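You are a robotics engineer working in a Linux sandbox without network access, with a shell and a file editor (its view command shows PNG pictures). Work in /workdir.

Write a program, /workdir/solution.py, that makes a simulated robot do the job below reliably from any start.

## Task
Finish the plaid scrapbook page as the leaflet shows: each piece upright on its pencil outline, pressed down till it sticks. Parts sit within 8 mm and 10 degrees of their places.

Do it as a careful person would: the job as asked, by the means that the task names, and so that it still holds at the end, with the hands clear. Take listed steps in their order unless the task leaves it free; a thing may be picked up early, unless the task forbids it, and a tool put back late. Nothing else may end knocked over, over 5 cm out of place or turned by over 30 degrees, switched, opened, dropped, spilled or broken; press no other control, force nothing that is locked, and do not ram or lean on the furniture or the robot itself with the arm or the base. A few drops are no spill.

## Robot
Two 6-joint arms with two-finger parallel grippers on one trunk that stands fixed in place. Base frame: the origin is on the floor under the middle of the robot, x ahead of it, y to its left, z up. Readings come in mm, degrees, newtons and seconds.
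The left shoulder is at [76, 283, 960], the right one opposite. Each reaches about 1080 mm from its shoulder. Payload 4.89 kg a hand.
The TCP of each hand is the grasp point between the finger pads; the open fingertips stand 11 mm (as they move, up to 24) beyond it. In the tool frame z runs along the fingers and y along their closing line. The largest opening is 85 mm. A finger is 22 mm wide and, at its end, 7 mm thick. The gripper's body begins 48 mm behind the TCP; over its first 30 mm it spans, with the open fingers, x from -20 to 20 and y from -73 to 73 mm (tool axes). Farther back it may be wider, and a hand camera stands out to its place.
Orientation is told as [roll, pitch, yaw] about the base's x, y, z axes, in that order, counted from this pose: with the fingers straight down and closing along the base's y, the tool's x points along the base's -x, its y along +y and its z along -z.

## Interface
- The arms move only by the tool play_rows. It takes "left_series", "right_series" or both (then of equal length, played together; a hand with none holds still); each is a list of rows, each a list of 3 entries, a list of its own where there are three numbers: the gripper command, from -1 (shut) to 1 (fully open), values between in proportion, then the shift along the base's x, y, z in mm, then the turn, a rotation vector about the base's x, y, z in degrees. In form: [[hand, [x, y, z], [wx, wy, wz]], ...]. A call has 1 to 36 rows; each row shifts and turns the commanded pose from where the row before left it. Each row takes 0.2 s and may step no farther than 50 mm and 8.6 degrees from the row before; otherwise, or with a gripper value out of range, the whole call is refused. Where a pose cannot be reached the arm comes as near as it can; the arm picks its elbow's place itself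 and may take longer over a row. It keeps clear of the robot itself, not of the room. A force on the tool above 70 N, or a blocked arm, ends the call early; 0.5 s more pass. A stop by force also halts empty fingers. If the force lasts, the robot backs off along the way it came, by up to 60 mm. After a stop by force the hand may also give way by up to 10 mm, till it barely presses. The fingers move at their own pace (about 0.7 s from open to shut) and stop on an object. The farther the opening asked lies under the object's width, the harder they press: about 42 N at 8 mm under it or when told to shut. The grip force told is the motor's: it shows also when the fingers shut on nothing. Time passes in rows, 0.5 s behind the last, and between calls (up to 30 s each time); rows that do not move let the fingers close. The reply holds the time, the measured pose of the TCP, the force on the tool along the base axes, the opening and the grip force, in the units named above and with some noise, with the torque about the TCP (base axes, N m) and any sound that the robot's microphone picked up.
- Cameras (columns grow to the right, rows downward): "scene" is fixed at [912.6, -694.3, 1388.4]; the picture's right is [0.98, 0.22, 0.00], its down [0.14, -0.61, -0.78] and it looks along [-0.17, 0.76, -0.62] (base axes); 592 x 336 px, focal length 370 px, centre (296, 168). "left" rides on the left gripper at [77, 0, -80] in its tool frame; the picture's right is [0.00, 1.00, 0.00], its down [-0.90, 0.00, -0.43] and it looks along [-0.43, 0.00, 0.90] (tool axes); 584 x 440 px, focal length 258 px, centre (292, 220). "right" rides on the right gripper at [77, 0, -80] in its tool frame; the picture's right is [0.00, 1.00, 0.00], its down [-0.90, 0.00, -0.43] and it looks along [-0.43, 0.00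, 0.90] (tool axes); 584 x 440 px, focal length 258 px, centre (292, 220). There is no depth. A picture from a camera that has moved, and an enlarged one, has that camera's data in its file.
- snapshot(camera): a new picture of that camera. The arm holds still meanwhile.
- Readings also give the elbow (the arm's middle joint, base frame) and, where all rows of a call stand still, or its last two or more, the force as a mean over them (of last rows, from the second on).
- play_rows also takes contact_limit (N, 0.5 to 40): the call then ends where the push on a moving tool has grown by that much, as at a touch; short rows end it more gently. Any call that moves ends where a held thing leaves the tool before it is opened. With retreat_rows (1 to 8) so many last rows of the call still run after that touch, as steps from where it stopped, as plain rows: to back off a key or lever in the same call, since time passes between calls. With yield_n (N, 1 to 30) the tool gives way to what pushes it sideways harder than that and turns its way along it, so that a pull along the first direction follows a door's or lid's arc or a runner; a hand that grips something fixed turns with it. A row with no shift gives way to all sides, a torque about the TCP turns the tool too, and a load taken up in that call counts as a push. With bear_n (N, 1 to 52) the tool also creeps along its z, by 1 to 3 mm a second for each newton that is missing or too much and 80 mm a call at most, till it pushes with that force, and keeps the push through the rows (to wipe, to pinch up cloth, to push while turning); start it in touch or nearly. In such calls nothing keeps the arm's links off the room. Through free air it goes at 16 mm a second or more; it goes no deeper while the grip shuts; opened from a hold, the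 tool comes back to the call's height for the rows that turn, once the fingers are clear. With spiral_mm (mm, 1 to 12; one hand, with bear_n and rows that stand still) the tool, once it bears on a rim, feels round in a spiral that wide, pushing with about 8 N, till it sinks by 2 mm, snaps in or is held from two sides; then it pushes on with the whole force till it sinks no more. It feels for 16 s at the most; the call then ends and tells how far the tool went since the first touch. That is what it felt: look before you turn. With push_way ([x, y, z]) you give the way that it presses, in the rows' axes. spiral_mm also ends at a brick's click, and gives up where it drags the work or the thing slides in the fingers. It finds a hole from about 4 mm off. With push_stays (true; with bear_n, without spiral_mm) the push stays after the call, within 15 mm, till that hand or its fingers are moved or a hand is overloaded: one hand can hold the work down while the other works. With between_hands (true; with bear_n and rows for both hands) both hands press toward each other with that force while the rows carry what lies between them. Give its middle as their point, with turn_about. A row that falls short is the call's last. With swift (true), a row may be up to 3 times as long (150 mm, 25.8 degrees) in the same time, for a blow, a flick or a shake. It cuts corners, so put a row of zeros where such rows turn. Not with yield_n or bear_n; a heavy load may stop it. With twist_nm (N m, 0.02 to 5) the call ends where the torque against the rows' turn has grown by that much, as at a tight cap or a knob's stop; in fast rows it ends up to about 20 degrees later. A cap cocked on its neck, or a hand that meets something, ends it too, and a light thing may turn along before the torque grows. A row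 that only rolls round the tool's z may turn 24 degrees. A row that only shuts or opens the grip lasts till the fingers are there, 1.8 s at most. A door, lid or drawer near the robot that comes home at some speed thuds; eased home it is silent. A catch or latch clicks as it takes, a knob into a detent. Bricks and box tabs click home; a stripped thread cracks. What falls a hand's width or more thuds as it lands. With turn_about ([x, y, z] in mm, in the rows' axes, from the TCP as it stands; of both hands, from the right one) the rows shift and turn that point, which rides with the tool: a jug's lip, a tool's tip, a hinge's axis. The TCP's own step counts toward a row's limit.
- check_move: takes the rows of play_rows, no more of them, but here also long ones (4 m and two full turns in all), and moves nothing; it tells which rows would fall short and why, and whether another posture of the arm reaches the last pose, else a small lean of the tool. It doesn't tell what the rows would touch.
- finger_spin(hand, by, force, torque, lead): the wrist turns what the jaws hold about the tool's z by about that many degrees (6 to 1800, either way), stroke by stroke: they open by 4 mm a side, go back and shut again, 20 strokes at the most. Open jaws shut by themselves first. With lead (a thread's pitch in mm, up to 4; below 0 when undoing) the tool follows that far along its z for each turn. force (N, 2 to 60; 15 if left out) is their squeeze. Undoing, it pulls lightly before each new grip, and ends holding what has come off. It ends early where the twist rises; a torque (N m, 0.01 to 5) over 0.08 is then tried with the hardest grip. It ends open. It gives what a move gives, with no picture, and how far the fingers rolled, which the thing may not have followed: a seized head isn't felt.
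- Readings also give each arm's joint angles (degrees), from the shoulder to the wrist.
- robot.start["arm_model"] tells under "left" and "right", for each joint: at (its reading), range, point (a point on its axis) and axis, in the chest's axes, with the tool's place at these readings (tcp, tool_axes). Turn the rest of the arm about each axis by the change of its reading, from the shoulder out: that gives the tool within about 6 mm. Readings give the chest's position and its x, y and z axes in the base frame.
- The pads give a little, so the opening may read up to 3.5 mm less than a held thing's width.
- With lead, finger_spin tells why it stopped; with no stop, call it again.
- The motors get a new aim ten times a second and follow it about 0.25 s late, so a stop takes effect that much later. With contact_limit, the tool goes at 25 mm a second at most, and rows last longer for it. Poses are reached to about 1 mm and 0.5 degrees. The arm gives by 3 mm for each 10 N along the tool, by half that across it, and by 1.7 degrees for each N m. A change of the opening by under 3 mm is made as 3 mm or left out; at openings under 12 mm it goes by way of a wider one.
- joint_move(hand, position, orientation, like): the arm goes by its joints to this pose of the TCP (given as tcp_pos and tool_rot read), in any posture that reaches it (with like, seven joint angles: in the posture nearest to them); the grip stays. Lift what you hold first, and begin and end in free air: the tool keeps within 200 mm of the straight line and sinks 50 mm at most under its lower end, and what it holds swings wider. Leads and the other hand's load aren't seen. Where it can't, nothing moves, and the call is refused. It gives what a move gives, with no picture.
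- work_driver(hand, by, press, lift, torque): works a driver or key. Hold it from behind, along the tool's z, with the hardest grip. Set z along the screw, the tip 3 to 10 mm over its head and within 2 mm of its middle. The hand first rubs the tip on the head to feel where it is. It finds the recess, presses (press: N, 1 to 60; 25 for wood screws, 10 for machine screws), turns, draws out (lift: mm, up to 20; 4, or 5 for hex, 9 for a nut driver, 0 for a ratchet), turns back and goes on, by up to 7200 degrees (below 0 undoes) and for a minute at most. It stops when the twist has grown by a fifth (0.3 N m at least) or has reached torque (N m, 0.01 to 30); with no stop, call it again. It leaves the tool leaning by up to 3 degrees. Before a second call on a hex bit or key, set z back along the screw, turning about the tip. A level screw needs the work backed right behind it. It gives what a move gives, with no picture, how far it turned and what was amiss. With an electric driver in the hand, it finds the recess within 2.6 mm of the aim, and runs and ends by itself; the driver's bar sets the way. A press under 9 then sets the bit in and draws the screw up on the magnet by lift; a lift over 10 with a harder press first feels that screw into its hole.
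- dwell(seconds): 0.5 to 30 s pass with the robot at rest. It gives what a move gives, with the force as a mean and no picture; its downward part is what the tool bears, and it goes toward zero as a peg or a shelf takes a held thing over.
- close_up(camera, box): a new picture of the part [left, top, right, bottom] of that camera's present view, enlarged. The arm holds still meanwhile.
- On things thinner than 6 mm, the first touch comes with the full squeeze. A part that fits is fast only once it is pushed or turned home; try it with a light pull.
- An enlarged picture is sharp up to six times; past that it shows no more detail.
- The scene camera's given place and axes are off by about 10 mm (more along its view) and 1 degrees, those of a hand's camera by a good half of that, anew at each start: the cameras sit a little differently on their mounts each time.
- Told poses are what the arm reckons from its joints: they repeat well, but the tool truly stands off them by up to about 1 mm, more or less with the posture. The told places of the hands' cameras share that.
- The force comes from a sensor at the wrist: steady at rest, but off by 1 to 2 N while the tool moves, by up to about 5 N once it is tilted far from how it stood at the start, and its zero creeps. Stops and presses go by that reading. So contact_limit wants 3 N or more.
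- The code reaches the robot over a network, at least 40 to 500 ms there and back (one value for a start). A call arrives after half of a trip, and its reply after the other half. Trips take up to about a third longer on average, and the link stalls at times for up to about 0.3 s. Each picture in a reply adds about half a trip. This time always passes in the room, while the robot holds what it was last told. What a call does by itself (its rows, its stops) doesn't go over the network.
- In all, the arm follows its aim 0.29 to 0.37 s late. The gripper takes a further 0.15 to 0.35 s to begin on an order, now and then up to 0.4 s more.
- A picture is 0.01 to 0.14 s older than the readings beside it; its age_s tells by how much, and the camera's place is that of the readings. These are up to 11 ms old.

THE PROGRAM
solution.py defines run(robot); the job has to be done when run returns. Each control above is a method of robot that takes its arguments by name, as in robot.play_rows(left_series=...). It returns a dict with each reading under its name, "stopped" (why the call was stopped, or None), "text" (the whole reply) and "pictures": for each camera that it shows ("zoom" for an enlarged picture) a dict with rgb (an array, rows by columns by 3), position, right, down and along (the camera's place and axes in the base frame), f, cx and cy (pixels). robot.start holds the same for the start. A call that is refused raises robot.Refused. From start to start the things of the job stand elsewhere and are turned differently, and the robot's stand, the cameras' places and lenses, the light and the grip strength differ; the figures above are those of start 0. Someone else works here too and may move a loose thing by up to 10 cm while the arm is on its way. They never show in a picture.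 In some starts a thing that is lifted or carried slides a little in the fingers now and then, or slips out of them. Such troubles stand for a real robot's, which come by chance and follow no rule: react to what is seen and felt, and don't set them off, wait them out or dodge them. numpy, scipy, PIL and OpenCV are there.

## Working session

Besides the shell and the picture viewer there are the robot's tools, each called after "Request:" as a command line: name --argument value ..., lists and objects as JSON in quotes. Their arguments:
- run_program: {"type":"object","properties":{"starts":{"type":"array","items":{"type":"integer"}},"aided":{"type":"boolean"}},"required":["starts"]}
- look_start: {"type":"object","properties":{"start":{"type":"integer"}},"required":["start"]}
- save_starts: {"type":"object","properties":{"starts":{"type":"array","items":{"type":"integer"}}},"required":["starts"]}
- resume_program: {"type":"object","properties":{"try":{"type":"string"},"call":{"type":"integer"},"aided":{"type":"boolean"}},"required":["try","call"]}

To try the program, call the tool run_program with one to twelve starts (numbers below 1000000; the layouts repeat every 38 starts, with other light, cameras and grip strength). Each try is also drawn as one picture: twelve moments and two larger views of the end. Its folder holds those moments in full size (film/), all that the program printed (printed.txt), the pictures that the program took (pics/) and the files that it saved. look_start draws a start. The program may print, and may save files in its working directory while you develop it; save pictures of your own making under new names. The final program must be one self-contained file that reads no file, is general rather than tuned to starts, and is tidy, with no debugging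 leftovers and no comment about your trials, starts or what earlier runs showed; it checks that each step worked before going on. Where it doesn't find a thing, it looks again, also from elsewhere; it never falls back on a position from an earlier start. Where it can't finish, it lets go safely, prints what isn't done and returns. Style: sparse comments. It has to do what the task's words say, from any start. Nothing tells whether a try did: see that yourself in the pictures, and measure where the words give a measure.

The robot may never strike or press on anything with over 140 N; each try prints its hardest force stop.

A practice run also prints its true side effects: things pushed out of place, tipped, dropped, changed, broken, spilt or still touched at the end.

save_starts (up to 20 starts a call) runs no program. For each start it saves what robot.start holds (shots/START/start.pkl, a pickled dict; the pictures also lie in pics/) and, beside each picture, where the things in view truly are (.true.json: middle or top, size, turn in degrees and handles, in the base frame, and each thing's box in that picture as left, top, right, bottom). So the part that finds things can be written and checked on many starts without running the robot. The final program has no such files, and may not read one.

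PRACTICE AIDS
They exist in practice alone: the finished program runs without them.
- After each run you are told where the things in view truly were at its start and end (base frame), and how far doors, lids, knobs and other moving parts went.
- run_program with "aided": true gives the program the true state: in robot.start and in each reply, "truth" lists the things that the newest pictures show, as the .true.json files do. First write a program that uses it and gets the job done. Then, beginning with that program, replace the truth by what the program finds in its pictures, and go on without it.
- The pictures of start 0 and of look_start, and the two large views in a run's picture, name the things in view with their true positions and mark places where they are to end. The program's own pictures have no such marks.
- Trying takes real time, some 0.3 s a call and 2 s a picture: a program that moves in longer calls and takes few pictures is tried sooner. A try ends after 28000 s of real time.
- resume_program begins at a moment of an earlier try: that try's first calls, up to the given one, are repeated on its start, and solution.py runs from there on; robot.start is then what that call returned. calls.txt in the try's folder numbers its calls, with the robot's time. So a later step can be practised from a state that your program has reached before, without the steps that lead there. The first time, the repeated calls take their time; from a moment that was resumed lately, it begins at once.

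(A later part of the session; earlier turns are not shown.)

```bash
cd /workdir && cmp solution.py dev/sol_v9.py && wc solution.py && ls && cat src/p3_do.py
```

```text
 1167  6864 56012 solution.py
__pycache__
dev
pics
runs
shots
solution.py
src
start0


def attitude(roll, tilt, yaw):
    return Rotation.from_euler("xyz", [roll, tilt, yaw], degrees=True).as_matrix() * [-1, 1, -1]


def tip_drop(gap, roll, tilt):
    """How far the lowest corner of a fingertip lies below the TCP."""
    return abs(attitude(roll, tilt, 0)[2]) @ [9.7, gap / 2 + 5, tip_length(gap)]


def pinch(piece, grasp, above=0):
    """The stance that pinches a piece, or one that far above it."""
    turn = frame(piece) * Rotation.from_euler("ZX", [grasp.closing + 90 + grasp.flip, grasp.askew], degrees=True)
    back = (tip_length(grasp.width) - 10) * np.sin(np.radians(grasp.tilt))
    height = tip_drop(grasp.width, 0, grasp.tilt) - grasp.depth + above
    place = on_face(piece, np.array(grasp[:2])) + turn.apply([back, 0, height])
    return np.r_[place, (turn * Rotation.from_euler("y", grasp.tilt, degrees=True)).as_euler("xyz", degrees=True)]


def variants(piece, x, y, closing, width, flip, tilt):
    """A grasp, shallower ones, and ones more upright than a leaning piece, each with its risk."""
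    slope = np.dot(piece.lean, spin(piece.pose[2] + closing + 90 + flip)[:, 0])
    for askew, bite in product((0, -slope / 2, -slope) if abs(slope) > 3 else (0,), BITES):
        cos, sin = abs(spin(askew)[0])
        grasp = Grasp(x, y, closing, width * cos + THICKNESS * sin, flip, tilt, bite + width / 2 * sin, askew)
        yield abs(askew) + (30 if askew else 70) * (BITES[0] - bite), grasp


def upright(xy, z, yaw):
    return np.r_[xy, z, 0, 0, yaw]


def behind_camera(camera, tilt, yaw):
    return np.r_[camera - attitude(0, tilt, yaw) @ CAMERA, 0, tilt, yaw]


def corner_at(xy, z, roll, tilt, yaw):
    """The stance that brings the lowest corner of the shut fingertips to a place."""
    tool = attitude(roll, tilt, yaw)
    return np.r_[np.r_[xy, z] + tool @ (np.sign(tool[2]) * [9.7, 5, tip_length(0)]), roll, tilt, yaw]


def drawn_back(stance, by):
    return stance - np.r_[attitude(*stance[3:])[:, 2] * by, 0, 0, 0]


def at_height(stance, z):
    return np.r_[stance[:2], z, stance[3:]]


def finger_room(stance, width, obstacles):
    """The free space beside the closed fingers; less than none if they would stand on something."""
    sides = np.outer([-1, 1], [width / 2 + 2, width / 2 + 7]).ravel()
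    tip = tip_length(width)
    fingers = [*product((-9.7, -5, 0, 5, 9.7), sides, [tip]), *product((-11, 11), sides, (tip - 2, tip - 6, tip - 11))]
    points = stance[:3] + fingers @ attitude(*stance[3:]).T
    return min([clearance(points[points[:, 2] < top + .5, :2], polygon) for polygon, top in obstacles] + [20])


def cheapest_way(places, tolls):
    """The corners of the cheapest way from the first place to the second, by short hops between places."""
    lengths = cdist(places, places)
    costs = np.where(lengths < 28, lengths * (tolls + tolls[:, None]), 0)
    following = dijkstra(costs, indices=1, return_predecessors=True)[1]
    way = [0]
    while following[way[-1]] >= 0:
        way.append(following[way[-1]])
    return cv2.approxPolyDP(np.float32(places[way]), 5, False)[1:-1, 0]


class Hand:
    def __init__(self, robot, name):
        self.robot, self.name, self.side = robot, name, 1 if name == "left" else -1
        self.mount, self.floor, self.opening, self.page_pattern = np.zeros(6), 750, 85, None
        self.shoulder = np.array([60, 420 * self.side, 960])
        self.read(robot.start)

    def read(self, reply):
        self.tcp, self.angles, self.force, self.gap, self.squeeze = (
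            np.array(reply[f"{self.name}_{key}"], float)
            for key in ("tcp_pos", "tool_rot", "wrist_force", "finger_gap", "grip_force"))

    @property
    def stance(self):
        return np.r_[self.tcp - [0, 0, self.floor], self.angles]

    @property
    def tips(self):
        return self.stance[2] - tip_drop(self.gap, *self.angles[:2])

    @property
    def holds(self):
        return self.opening > 0 and self.gap > self.opening + 1.5 and self.squeeze > 2

    def heading(self, xy):
        x, y = xy - self.shoulder[:2]
        return np.degrees(np.arctan2(y, x) + self.side * 134 / np.hypot(x, y))

    def posture(self, stance):
        """Reach to spare, angle of the last joint, and the place of the forearm's end."""
        tool = attitude(*stance[3:])
        wrist = stance[:3] + [0, 0, self.floor] - 242.2 * tool[:, 2]
        across = np.r_[spin(self.heading(wrist[:2]))[:, 1], 0]
        link = np.cross(tool[:, 2], across)
        link /= np.linalg.norm(link)
        end = wrist - 100 * link + 134 * self.side * across
        roll = np.degrees(np.arctan2(tool[:, 1] @ link, -tool[:, 0] @ link))
        return 817 - np.linalg.norm(end - self.shoulder), roll, end - [0, 0, self.floor]

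    def within_reach(self, stance, spare):
        for _ in range(100):
            if self.posture(stance)[0] >= spare:
                break
            stance = stance - np.r_[4 * spin(self.heading(stance[:2]))[:, 0], 0, 0, 0, 0]
        return stance

    def play(self, rows, **options):
        command = float(np.clip(self.opening / 42.5 - 1, -1, 1))
        series = [[command, row[:3].tolist(), row[3:].tolist()] for row in rows]
        reply = self.robot.play_rows(**{self.name + "_series": series}, **options)
        self.read(reply)
        log("STOP", reply["stopped"]) if reply["stopped"] and "as much as was asked" not in reply["stopped"] else 0
        return reply["stopped"]

    def route(self, stances, steps):
        """The way through the stances, in steps, as straight as the reach allows."""
        corners = np.array([self.stance, *stances])
        for corner in corners:
            ahead = self.heading(corner[:2])
            corner[5] = ahead + wrap(corner[5] - ahead)
        path = [corners[0]]
        for goal, step in zip(corners[1:], np.broadcast_to(steps, len(stances))):
            change = goal - path[-1]
            count = max(np.linalg.norm(change[:3]) / step, np.linalg.norm(change[3:]) / 8, 1)
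            between = np.linspace(path[-1], goal, int(np.ceil(count)) + 1)[1:-1]
            path += [self.within_reach(stance, 2) for stance in between] + [goal]
        return path

    def travel(self, stances, steps, rest=0, **options):
        """Go through the stances; tells why it was stopped, if it was."""
        path = self.route(stances, steps)
        path = np.array(path + path[-1:] * rest)
        turns = Rotation.from_euler("xyz", path[:, 3:], degrees=True)
        shifts, turns = np.diff(path[:, :3], axis=0), (turns[1:] * turns[:-1].inv()).as_rotvec(degrees=True)
        parts = 1 + np.int32(np.maximum(np.linalg.norm(shifts, axis=1) / 49, np.linalg.norm(turns, axis=1) / 8.5))
        rows = np.repeat(np.c_[shifts, turns] / parts[:, None], parts, 0)
        for first in range(0, len(rows), 36):
            stopped = self.play(rows[first:first + 36], **options)
            if stopped:
                return stopped

    def move(self, *stances, steps=45, rest=1):
        held = self.holds
        for _ in range(2):
            stopped = self.travel(stances, steps, rest)
            if held and not self.holds:
                raise Trouble("it slipped out of the fingers")
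            miss = self.stance - stances[-1]
            if np.linalg.norm(miss[:3]) < 3.5 and abs(wrap(miss[3:])).max() < 2:
                return
            log("MISS", miss, self.posture(self.stance)[:2], self.posture(stances[-1])[:2], self.force)
            if np.linalg.norm(self.force) > 8 or "force" in (stopped or ""):
                break
            stances, steps = stances[-1:], np.min(steps)
        raise Trouble(f"the {self.name} hand didn't get where it was sent")

    def lower(self, z, step=1.3):
        """Go down to a height; tells whether something was touched first."""
        return bool(self.travel([at_height(self.stance, z)], step, contact_limit=3))

    def rise(self, z=65):
        if self.stance[2] < z - 5:
            self.travel([at_height(self.stance, z)], 15)

    def set_fingers(self, opening):
        self.opening = opening
        self.play(np.zeros((2, 6)))

    def look(self):
        picture = self.robot.snapshot(camera=self.name)["pictures"][self.name]
        log("look", keep(self, picture))
        return View(picture, self.tcp, attitude(*self.angles), self.gap, self.mount, self.floor)

    def look_from(self, camera, yaw, tilt=0):
        """A picture from a place, or from as near to it as the arm gets."""
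        ahead = self.heading(camera[:2])
        stance = behind_camera(camera, tilt, ahead + np.clip(wrap(yaw - ahead), -160, 160))
        if not self.holds:
            self.opening = 85
        self.move(self.within_reach(stance, 15), rest=2)
        return self.look()

    def let_go(self):
        """Set down whatever is held, and rise."""
        if self.holds:
            self.lower(tip_drop(self.gap, *self.angles[:2]) - 10, 2)
            self.set_fingers(self.gap + 5)
        self.rise()

    def park(self):
        self.rise()
        self.travel([upright([400, 330 * self.side], 1100 - self.floor, 0)], 45)


class Job:
    def __init__(self, robot):
        self.left, self.right = self.hands = Hand(robot, "left"), Hand(robot, "right")
        self.hand, self.page, self.misses = self.left, None, 0
        self.loose, self.homes, self.stuck, self.loosened = [], [], [], set()

    def use(self, hand):
        if hand is not self.hand:
            self.hand.park()
            self.hand = hand
        return hand

    def target(self, slot):
        return Piece(slot[0], compose(self.page, slot[1:]), ON_PAGE)

    def laid(self):
        return [self.target(slot) for slot in self.stuck]

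    def sits(self, slot, piece, mm, degrees):
        x, y, turn = relative(self.target(slot).pose, piece.pose)
        return np.hypot(x, y) < mm and abs(wrap(turn, symmetry(piece.kind))) < degrees

    def at_home(self, piece):
        return piece.top == ON_BLOCK and any(apart(piece, home) < 6 for home in self.homes)

    def obstacles(self, but):
        """All that lies on the table, as (polygon, height), but for one piece."""
        pieces = [on_face(piece, outline(piece.kind)) for piece in self.loose + self.laid() if piece is not but]
        page = box(-HALF_PAGE, -HALF_PAGE, HALF_PAGE, HALF_PAGE)
        return ([(corners[:, :2], corners[:, 2].max()) for corners in pieces]
                + [(block_under(home), ON_BLOCK - THICKNESS) for home in self.homes]
                + [(placed(self.page, page), 0), (placed(self.page, 10 * page), MAT)])

    def over_page(self, x, y, z, turn, tilt=0):
        camera = compose(self.page, [x, y, turn])
        return self.hand.look_from(np.r_[camera[:2], z], camera[2], tilt)

    def set_up(self):
        """Find the page and fit both hands' cameras to it, looking from elsewhere if need be."""
        for x, y, yaw in (600, -40, 0), (600, -250, 0), (560, 120, 0), (450, -100, 45), (640, -150, -60):
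            try:
                hand = self.use(self.right)
                view = hand.look_from(np.array([x, y, 1280 - hand.floor]), yaw)
                page, z = spot_page(view)
                self.page, floor, _ = fit_page([view], page, hand.floor + z, hand.mount, (30, .01, .01), (12, 5))
                for hand in self.right, self.left:
                    hand.floor = floor
                    self.calibrate(self.use(hand))
                return
            except Trouble as trouble:
                print("looking for the page:", trouble)
        raise Trouble("the page wasn't found")

    def calibrate(self, hand):
        self.page[2] = wrap(self.page[2] + 45, 90) - 45
        views = [self.over_page(*place) for place in (
            (0, 0, 300, 0, 20), (0, 70, 250, -90), (-100, -100, 150, -90), (-100, -110, 150, 90),
            (90, -60, 240, 90), (-90, 40, 240, 90), (20, 0, 340, 180))]
        page, hand.floor, mount = fit_page(views, self.page, hand.floor, np.zeros(6), (30, 8, 1), (20, 6, 2.5))
        self.page = upright_page(views, page)
        hand.floor += self.feel_page(hand)
        self.page, _, hand.mount = fit_page(views, self.page, hand.floor, mount, (.01, 8, 1), (2.5,))
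        hand.page_pattern = page_pattern(views, self.page, 1.5)

    def feel_page(self, hand):
        hand.opening = 0
        for x, y in (0, 0), (0, -70), (-60, 30):
            above = upright(placed(self.page, np.array([x, y])), 70, hand.angles[2])
            hand.move(above, at_height(above, tip_length(0) + 9), steps=(45, 15))
            touched = hand.lower(tip_length(0) - 6)
            height = hand.tips
            hand.rise()
            if touched and abs(height) < 3.5:
                return height
        raise Trouble("the page wasn't felt where it was seen")

    def overview(self):
        """A picture of the whole page. Its pose is found afresh by its edges and checked by its plaid."""
        hand = self.hand
        for x, y, z in (0, -20, 320), (0, -90, 430), (-60, 20, 380):
            view = self.over_page(x, y, z, 90, 15)
            spotted, _ = spot_page(view, [0])
            spotted[2] = self.page[2] + wrap(spotted[2] - self.page[2], 90)
            for guess in self.page, spotted:
                with suppress(Trouble):
                    page = fit_page([view], guess, hand.floor, hand.mount, (.01, .01, .01), (10, 3))[0]
                    if hand.page_pattern.score(view, Piece("page", page, 0)) > FAINT_MATCH:
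                        self.page = page
                        return view
        raise Trouble("the page wasn't found")

    def track_page(self, view, piece, leeway):
        """Follow the loose page by its plaid. That repeats, so only a small shift can be trusted."""
        for other in self.laid() + [piece]:
            view.hide(footprint(other), other.top)
        page = self.hand.page_pattern.fit([view], Piece("page", self.page, 0))
        log("page", page.score, relative(self.page, page.pose))
        followed = page.score > FAIR_MATCH and abs(relative(self.page, page.pose)).max() < leeway
        if followed:
            self.page = page.pose
        return followed

    def confirm(self, slot, piece, view, mm, degrees):
        if not self.track_page(view, piece, 8):
            raise Trouble("the page has moved")
        if not self.sits(slot, piece, mm, degrees):
            raise Trouble("it lies off its outline")

    def missing(self):
        return COUNTS - Counter(piece.kind for piece in self.loose + self.laid())

    def beneath(self, piece):
        """The known pieces that the middle of this one lies over."""
        return [other for other in self.loose + self.laid() if clearance([piece.pose[:2]], footprint(other)) < 0]

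    def sightings(self, x, y, z, grounds):
        """What looks like a missing piece, likeliest first, as each hand sees its side of the table."""
        found = []
        for hand in sorted(self.hands, key=lambda hand: hand is not self.hand):
< truncated lines 335-382 >
...(0, 70), (-80, 0), (0, -70))])
        log("measured", piece.kind, piece.score, piece.pose, piece.top, piece.lean)
        if piece.score < GOOD_MATCH or any(abs(piece.top - other.top) < 2.5 for other in self.beneath(piece)):
            raise Trouble("it is something else")
        level = min((ON_MAT, ON_PAGE, ON_BLOCK, ON_BLOCK + THICKNESS), key=lambda top: abs(top - piece.top))
        if np.hypot(*piece.lean) < 4 and abs(level - piece.top) < 1.8:
            return piece._replace(top=level, lean=(0, 0))
        lowest = on_face(piece, outline(piece.kind))[:, 2].min() - THICKNESS * frame(piece).as_matrix()[2, 2]
        return piece._replace(top=piece.top + max(0, MAT - lowest))

    def find_again(self, kind):
        self.overview()
        self.loose = [piece for piece in self.loose if piece.kind != kind]
        self.search()

    def spare_reach(self, hand, stance):
        """Reach to spare, or less than none if the wrist can't turn so or comes near the leaflet."""
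        spare, roll, forearm = hand.posture(stance)
        camera = stance[:3] + attitude(*stance[3:]) @ CAMERA
        behind = max(relative(self.page, point)[1] + size - .55 * point[2]
                     for point, size in ((forearm, 65), (camera, 35)))
        return spare if abs(roll) < 170 and behind < 215 and camera[2] > 55 else -1

    def grasps(self, piece, target):
        """The ways to pinch a piece, each with its awkwardness and the room here and at the outline."""
        obstacles = self.obstacles(piece)
        here, there = ([(polygon, top) for polygon, top in obstacles if clearance([place.pose[:2]], polygon) < 90]
                       for place in (piece, target))
        for (rank, grip), flip, tilt in product(enumerate(GRIPS[piece.kind]), (0, 180), (0, 15, 25, 35, 45)):
            for risk, grasp in sorted(variants(piece, *grip, flip, tilt)):
                room = finger_room(pinch(piece, grasp), grasp.width, here)
                if room > 0:
                    tight = finger_room(pinch(target, grasp), grasp.width, there) < 4.5
                    yield grasp, risk + 6 * rank + tilt + 30 * max(0, 4 - room) + 20 * tight, room, tight
                if room > 3:
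                    break

    def plan(self, slot, tried):
        """The easiest way to bring a fitting piece to its outline; the hand tilts to reach far."""
        target, plans = self.target(slot), []
        for piece in (piece for piece in self.loose if piece.kind == target.kind):
            for (grasp, awkward, room, tight), hand in product(self.grasps(piece, target), self.hands):
                pick, lay = pinch(piece, grasp), pinch(target, grasp)
                stances = pick, drawn_back(pick, 38), at_height(lay, 70), upright(target.pose[:2], 65, lay[5])
                spare = min(self.spare_reach(hand, stance) for stance in stances)
                if spare > 5:
                    cost = (awkward + max(0, 25 - spare) + abs(hand.posture(pick)[1]) / 30
                            + max(0, -hand.side * pick[1]) / 12 + 6 * (hand is not self.hand)
                            + 25 * tried.count(grasp[:3]) + 12 * tried.count((hand, grasp.flip))
                            + 1000 * self.at_home(piece))
                    plans.append(Plan(cost, hand, piece, grasp, grasp.width + 2 * np.clip(room - 2, 2, 8), tight))
        return min(plans, key=lambda plan: plan.cost, default=None)

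    def note(self, old, new):
        self.loose = [new if piece is old else piece for piece in self.loose]
        return new

    def approach(self, plan):
        """Hover over a piece and take a close look at it."""
        hand = self.use(plan.hand)
        hand.rise(45)
        hand.opening = plan.opening
        hover = drawn_back(pinch(plan.piece, plan.grasp, max(0, ON_BLOCK - plan.piece.top)), 40)
        hand.move(hover, rest=2)
        seen = best_match(plan.piece, hand.look(), 12, 15, grounds=(True, False))
        log(seen.kind, hand.name, tuple(plan.grasp), plan.opening, "seen", seen.score, relative(self.page, seen.pose), relative(plan.piece.pose, seen.pose))
        if (abs(relative(plan.piece.pose, seen.pose)) > 6).any():
            raise Trouble("it has been moved")
        return plan._replace(piece=self.note(plan.piece, seen))

    def pick(self, plan):
        """Pinch a piece by its edges, a little deeper if the fingers have just missed."""
        hand, piece, grasp = plan.hand, plan.piece, plan.grasp
        stance = pinch(piece, grasp, -.5 * min(self.misses, 2))
        hand.move(pinch(piece, grasp, grasp.depth + 6), steps=10)
        for _ in range(2):
            touched = hand.travel([stance], 2, contact_limit=3)
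            short = hand.stance[2] - stance[2]
            if touched or short < .5:
                break
        if touched and short > 1.5:
            raise Trouble("a finger met something")
        hand.set_fingers(grasp.width - 5)
        log("grip", hand.gap, hand.squeeze, "low", stance[2] - hand.stance[2], hand.force, _)
        if not hand.holds or abs(hand.gap - grasp.width) > 3.5:
            self.misses += 1
            hand.set_fingers(plan.opening)
            raise Trouble("the fingers missed it")
        self.misses = 0

    def peel(self, plan):
        """Tip a piece off what it may have stuck to, toward the middle of the page."""
        piece, grasp = plan.piece, plan.grasp
        downhill = spin(piece.pose[2] + grasp.closing)[:, 0]
        downhill *= np.copysign(1, downhill @ (self.page - piece.pose)[:2])
        lift = 1 + (grasp.width / 2 + 7) * np.sin(np.radians(PEEL))
        tipped = piece._replace(top=piece.top + lift, lean=piece.lean + PEEL * spin(90) @ downhill)
        plan.hand.move(pinch(tipped, grasp), steps=2)

    def way_round(self, piece, target, goal):
        """Stances that take a piece round the others rather than over them, where there is room."""
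        ends = np.array([relative(self.page, end.pose)[:2] for end in (piece, target)])
        places = grid(np.ptp(ends[:, 0]) / 2 + 70, 125, 12).reshape(-1, 2) + [ends[:, 0].mean(), 0]
        places = np.vstack([ends, places])

        def stance(place):
            return goal + np.r_[placed(self.page, place) - target.pose[:2], 0, 0, 0, 0]

        tolls = np.array([1. if self.spare_reach(self.hand, stance(place)) > 5 else 1000 for place in places])
        others = [(other, 2) for other in self.loose if other is not piece] + [(other, 1) for other in self.laid()]
        for other, weight in others:
            corners = (footprint(other) - self.page[:2]) @ spin(self.page[2])
            gaps = np.maximum(corners.min(0) - places, places - corners.max(0)) - outline(piece.kind).max(0)
            tolls += weight * np.clip(10 - gaps.max(1), 0, 10)
        return [stance(place) for place in cheapest_way(places, tolls)]

    def carry(self, goal, way=()):
        hand = self.hand
        level = max(hand.stance[2] + 14, tip_drop(hand.gap, *goal[3:5]) + CARRY)
        aloft = [at_height(stance, level) for stance in (hand.stance, *way, goal)]
        hand.move(*aloft, goal, steps=[5] + [30] * (len(way) + 1) + [7], rest=2)

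    def line_up(self, slot, plan, way):
        """Carry the piece until a look shows it just over its outline."""
        hand, grasp, leeway = plan.hand, plan.grasp, 3
        seat = pinch(self.target(slot), grasp)
        in_hand = relative(self.target(slot).pose, seat[[0, 1, 5]])

        def aim(tips):
            x, y, yaw = compose(self.target(slot).pose, in_hand)
            return np.r_[x, y, tip_drop(grasp.width, *seat[3:5]) + tips, seat[3:5], yaw]

        for _ in range(4):
            self.carry(aim(HOVER), way)
            view, way = hand.look(), ()
            expected = self.target(slot)._replace(top=ON_PAGE + hand.stance[2] - seat[2])
            held = best_match(expected, view, 15, 30, WEAK_MATCH)
            in_hand = relative(held.pose, hand.stance[[0, 1, 5]])
            if not self.track_page(view, held, leeway):
                hand.rise()
                self.overview()
                leeway = 8
            elif self.sits(slot, held, 6, 6):
                log("held", held.score, relative(self.target(slot).pose, held.pose))
                return hand.move(aim(ON_PAGE + 1.3))
            log("again", held.score, relative(self.target(slot).pose, held.pose))
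        raise Trouble("it couldn't be lined up")

    def lay(self, slot, plan):
        """Take a piece to its outline and set it down; tells how it lies then."""
        hand, piece, target = plan.hand, plan.piece, self.target(slot)
        way = self.way_round(piece, target, pinch(target, plan.grasp))
        self.pick(plan)
        source = hand.stance
        try:
            if not self.at_home(piece):
                self.loosened |= {slot for slot in self.stuck if may_touch(piece, self.target(slot))}
                self.peel(plan)
            self.line_up(slot, plan, way)
        except Trouble:
            if hand.holds:
                self.carry(at_height(source, source[2] + 5))
            raise
        # With no room beside the outline, the fingertips stay above the neighbours.
        if not plan.tight:
            hand.lower(hand.stance[2] - HOVER, 1.5)
        log("down", hand.tips, hand.force, plan.tight)
        hand.set_fingers(hand.gap + 4)
        hand.move(*(at_height(hand.stance, hand.stance[2] + up) for up in (6, 35)), steps=(3, 15), rest=2)
        view = hand.look()
        lying = best_match(self.target(slot), view, 15, 30)
        self.confirm(slot, lying, view, 5, 6)
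        log("lying", lying.score, relative(self.target(slot).pose, lying.pose))
        return self.note(piece, lying)

    def bear_on(self, piece):
        """Press with a corner of the shut fingers, to which a piece can't cling as to their flat ends.

        The hand gives way sideways so as not to push the page along.
        """
        hand = self.hand
        hand.set_fingers(0)
        stances = [corner_at(piece.pose[:2], ON_PAGE + 2, *lean, hand.angles[2]) for lean in product((-9, 9), (-7, 7))]
        stance = max(stances, key=lambda stance: self.spare_reach(hand, stance))
        hand.move(at_height(stance, hand.stance[2]), stance, steps=(30, 9))
        for _ in range(2):
            hand.play(np.zeros((6, 6)), bear_n=PRESS_FORCE, yield_n=1, push_way=[0, 0, -1])
            log("press", hand.force, hand.tips, hand.angles, self.spare_reach(hand, stance))
            if hand.force[2] > .75 * PRESS_FORCE and -3 < hand.tips - ON_PAGE < 1:
                return hand.travel([drawn_back(hand.stance, 110)], 14, rest=1)
        raise Trouble("it wasn't pressed flat")

    def press(self, slot, piece):
        """Press a piece down until a look shows that it has stayed as it lay."""
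        for _ in range(4):
            place = (piece.kind, *relative(self.page, piece.pose))
            self.bear_on(piece)
            view = self.hand.look()
            try:
                piece = best_match(piece, view, 12, 20)
            except Trouble:
                print(f"{piece.kind}: it didn't stay on the page")
                continue
            self.confirm(slot, piece, view, 6.5, 8)
            log("stayed", piece.kind, piece.score, relative(self.target(place).pose, piece.pose))
            if self.sits(place, piece, 2, 3):
                return
        raise Trouble("it doesn't stick")

    def attach(self, slot):
        """Get a piece onto its outline and press it down; tells whether that went without a hitch."""
        tried = []
        for attempt in range(ATTEMPTS):
            try:
                if attempt:
                    self.find_again(slot[0])
                plan = self.plan(slot, tried)
                if plan is None:
                    raise Trouble("it wasn't found where a hand can take it")
                tried += [plan.grasp[:3], (plan.hand, plan.grasp.flip)]
                plan = self.approach(plan)
                piece = plan.piece
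                if not (self.sits(slot, piece, 3, 4) and piece.top == ON_PAGE):
                    piece = self.lay(slot, plan)
                self.press(slot, piece)
                self.loose = [other for other in self.loose if other is not piece]
                self.stuck.append(slot)
                return attempt == 0
            except Trouble as trouble:
                print(f"{slot[0]}: {trouble}")
                log("TROUBLE", slot[0], trouble)
                self.hand.let_go()
        raise Trouble(f"the {slot[0]} couldn't be put in place")

    def review(self):
        """Look at the page and strike off the pieces that don't sit on their outlines."""
        doubtful = list(self.stuck)
        view = self.overview()
        for place in (), (-70, 0, 220, 90, 15), (70, 0, 220, 90, 15):
            if doubtful and place:
                view = self.over_page(*place)
            for slot in list(doubtful):
                found = matches(self.target(slot), view, (10, 10), 15, False, 1.5, 2)
                log("review", slot[0], [(round(p.score, 2), relative(self.target(slot).pose, p.pose)) for p in found[:1]])
                if any(piece.score > FAIR_MATCH and self.sits(slot, piece, 6.5, 8) for piece in found):
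                    doubtful.remove(slot)
        self.stuck = [slot for slot in self.stuck if slot not in doubtful]

    def press_again(self):
        """Press the pieces that a fallen one may have pulled loose as it was lifted."""
        for slot in [slot for slot in self.stuck if slot in self.loosened]:
            try:
                self.press(slot, self.target(slot))
            except Trouble as trouble:
                print(f"{slot[0]}: {trouble}")
                self.stuck.remove(slot)
                self.hand.rise()
        self.loosened.clear()

    def next_slot(self):
        """Of the first unfinished step, the piece hardest to reach, while the fingers have most room."""
        for step in STEPS:
            plans = {slot: self.plan(slot, []) for slot in step if slot not in self.stuck}
            if plans:
                return max(plans, key=lambda slot: plans[slot].grasp.tilt if plans[slot] else 0)

    def make_page(self):
        self.set_up()
        self.survey()
        for _ in range(len(SLOTS) + 5):
            smooth = self.attach(self.next_slot())
            if not smooth or self.loosened or len(self.stuck) == len(SLOTS):
                self.review()
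                self.press_again()
            if len(self.stuck) == len(SLOTS):
                return


def run(robot):
    job = Job(robot)
    try:
        job.make_page()
    except (Trouble, robot.Refused) as trouble:
        print("stopping:", trouble)
    try:
        job.hand.let_go()
        job.hand.park()
    except robot.Refused as trouble:
        print("the hand couldn't be drawn back:", trouble)
    missing = [slot[0] for slot in SLOTS if slot not in job.stuck]
    print("Not done: " + ", ".join(missing) if missing else "All pieces are pressed down on their outlines.")
```

```bash
cd /workdir && grep -n -i -E "log\(|open\(|truth|pickle|imwrite|start [0-9]|trial" solution.py | head; python -c "import solution" && python -m pyflakes solution.py 2>/dev/null; sed -n 1,110p solution.py | cut -c1-160; cat dev/check.py
```

```text
244:    return np.log(np.float32(rgb) + BLACK) @ MIX.T
250:    return np.minimum(model @ UNMIX.T + gain, np.log(255 + BLACK)) @ MIX.T
"""Finish the plaid scrapbook page: lay each piece on its pencil outline and press it down.

Lengths are in mm and angles in degrees. A pose is [x, y, angle] in the base frame;
a stance of a hand is [x, y, z, roll, tilt, yaw].
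Heights count from the top of the page, as the hand in use has felt it.
"""
from collections import Counter, namedtuple
from contextlib import suppress
from functools import lru_cache
from itertools import product

import cv2
import numpy as np
from scipy.ndimage import gaussian_filter1d
from scipy.optimize import least_squares, minimize
from scipy.sparse.csgraph import dijkstra
from scipy.spatial.distance import cdist
from scipy.spatial.transform import Rotation

CAMERA = 77, 0, -80  # in the tool frame
HALF_PAGE, THICKNESS, MAT = 152.5, 5, -1.5
ON_MAT, ON_PAGE, ON_BLOCK = 3.5, 5, 10.5  # the top of a piece that lies there
BITES = 4, 3.2, 2.6, 2  # how far the fingers reach down an edge, clear of the sticky underside
CARRY, HOVER = 22, 9
PEEL = 8
PRESS_FORCE = 25
ATTEMPTS = 6
LOOKOUTS = (280, -60, 380), (60, -60, 300), (330, 30, 330), (300, -160, 450)  # from the middle of the page
FAINT_MATCH, WEAK_MATCH, FAIR_MATCH, GOOD_MATCH = .2, .4, .5, .65
BLACK, MIX = 15, np.float32([[1, -1, 0], [.4, .4, -.8], [.25, .3, .15]])
UNMIX = np.linalg.inv(MIX)

# The leaflet's steps: each piece's outline as (x, y, angle) from the middle of the page.
STEPS = [
    [("tree snapshot", -113, 88, 5), ("wreath snapshot", -43, 80, -4)],
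    [("bell", 120, 4, 0), ("striped ornament", 72, -55, 0), ("bauble", 22, 7.5, 0)],
    [("bow", 22, 59, 0), ("bow", 72, -4, 0), ("bow", 120, 51, 0)],
    [("banner", -77, 8, 0)],
    [("letter Y", -20, -38, 0), ("letter L", -57, -38, 0), ("letter U", -94, -38, 0), ("letter J", -131, -38, 0)],
    [("tag", -88, -106, 3), ("disc", 12, -115, 0), ("disc", 118, -115, 0)],
]
SLOTS = [slot for step in STEPS for slot in step]
COUNTS = Counter(slot[0] for slot in SLOTS)

# Where a piece can be pinched, best first: (x, y, direction of closing, width).
GRIPS = {
    "tree snapshot": [(0, y, 0, 57) for y in (8, -12, 0, 24, -26)],
    "wreath snapshot": [(0, y, 0, 57) for y in (10, -12, 0, 24, -26)],
    "bauble": [(0, 3, 0, 42), (0, 0, 90, 66), (0, 9, 0, 42), (0, -3, 0, 42)],
    "striped ornament": [(0, 1, 0, 42), (0, 12, 0, 42), (0, 0, 90, 66), (0, -10, 0, 41)],
    "bell": [(0, -19, 0, 42), (0, 0, 90, 58)],
    "bow": [(0, 3, 0, 38), (0, 0, 90, 21)],
    "banner": [(x, 0, 90, 26) for x in (0, -25, 25, -45, 45)],
    "disc": [(0, 0, a, 34) for a in (0, 90, 45, 135, 22, 68, 112, 158)],
    "tag": [(x, 0, 90, 44) for x in (0, -18, 25, 12, -26)],
    **{"letter " + c: [(0, 0, 90, 38), (0, 0, 0, 29), (0, 12, 0, 29), (0, -12, 0, 29), (9, 0, 90, 38), (-9, 0, 90, 38)]
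       for c in "JULY"},
}


def spin(deg):
    c, s = np.cos(np.radians(deg)), np.sin(np.radians(deg))
    return np.array([[c, -s], [s, c]])


def poly(*numbers):
    return np.reshape(numbers, (-1, 2)).astype(float)


def mirrored(*numbers):
    half = poly(*numbers)
    return np.vstack([half, half[::-1] * [-1, 1]])


def box(x0, y0, x1, y1):
    return poly(x0, y0, x1, y0, x1, y1, x0, y1)


def circle(x, y, r):
    return np.array([spin(a)[:, 0] * r + [x, y] for a in range(0, 360, 10)])


def stroke(x0, y0, x1, y1, width):
    side = np.array([y0 - y1, x1 - x0]) * width / 2 / np.hypot(x1 - x0, y1 - y0)
    return poly(x0, y0, x1, y1, x1, y1, x0, y0) + np.outer([1, 1, -1, -1], side)


def snowflake(y, size):
    spoke = stroke(0, 0, 0, 1, .23), stroke(0, .42, .29, .7, .21), stroke(0, .42, -.29, .7, .21)
    return [p @ spin(a) * size + [0, y] for a in range(0, 360, 60) for p in spoke]


def script(base, width, *stems):
    return [stroke(x, base, x + .2 * h, base + h, width) for x, h in poly(*stems)]


RED, GREEN, WHITE, LIME = (186, 50, 52), (50, 115, 60), (228, 223, 208), (138, 188, 70)
BLUE, KRAFT, CREAM, DARK = (70, 103, 142), (218, 172, 100), (228, 215, 180), (45, 40, 36)
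FIR, FLOOR, GOLD, RUST, GREY = (48, 66, 34), (58, 38, 27), (135, 98, 46), (135, 68, 42), (118, 110, 98)
TILE = mirrored(10.5, 19, 13.3, 17.8, 14.5, 15, 14.5, -15, 13.3, -17.8, 10.5, -19)
FRAME, MOUNT, PHOTO = box(-28.5, -41, 28.5, 41), box(-25.5, -38, 25.5, 38), box(-23.3, -35.6, 23.3, 35.6)

# Each piece from above in mm, as layers of (colour, polygons); the first polygon is its outline.
ART = {
    "tree snapshot": [
        (RED, FRAME), (WHITE, MOUNT), (GOLD, PHOTO), (FLOOR, box(-23.3, -35.6, 23.3, -17.6)),
        (FIR, poly(0, 31, 15, -18, -14, -18), box(6, -29, 17, -16)),
        (BLUE, box(-1.5, -31, 6.5, -21)), (RED, box(-3, -21, 4.5, -11))],
    "wreath snapshot": [
        (GREEN, FRAME), (WHITE, MOUNT), (RUST, PHOTO), (GOLD, box(-23.3, -17.6, 23.3, 0)),
import sys; sys.path.insert(0,'/workdir/dev')
from ld import *
order=[4,3,2,5,6,7,0,1,8,12,11,10,9,13,14,15]
S=np.array([SLOTS[i][1:] for i in order],float)
for line in sys.stdin:
    s,bx,by,*t=map(float,line.split()); t=np.reshape(t,(16,3))*[1,1,-1]; p=page_of(bx,by)
    e=np.array([relative(compose(p,a),b) for a,b in zip(S,t)])
    q=least_squares(lambda q:(placed(q,S[:,:2])-t[:,:2]).ravel(),p).x
    f=np.array([relative(compose(q,a),b) for a,b in zip(S,t)])
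    print(int(s),'vs page at start: worst %.1f mm %.1f deg'%(np.hypot(*e[:,:2].T).max(),abs(e[:,2]).max()),'| vs page shifted by',relative(p,q).round(1),'worst %.1f mm'%np.hypot(*f[:,:2].T).max())
```

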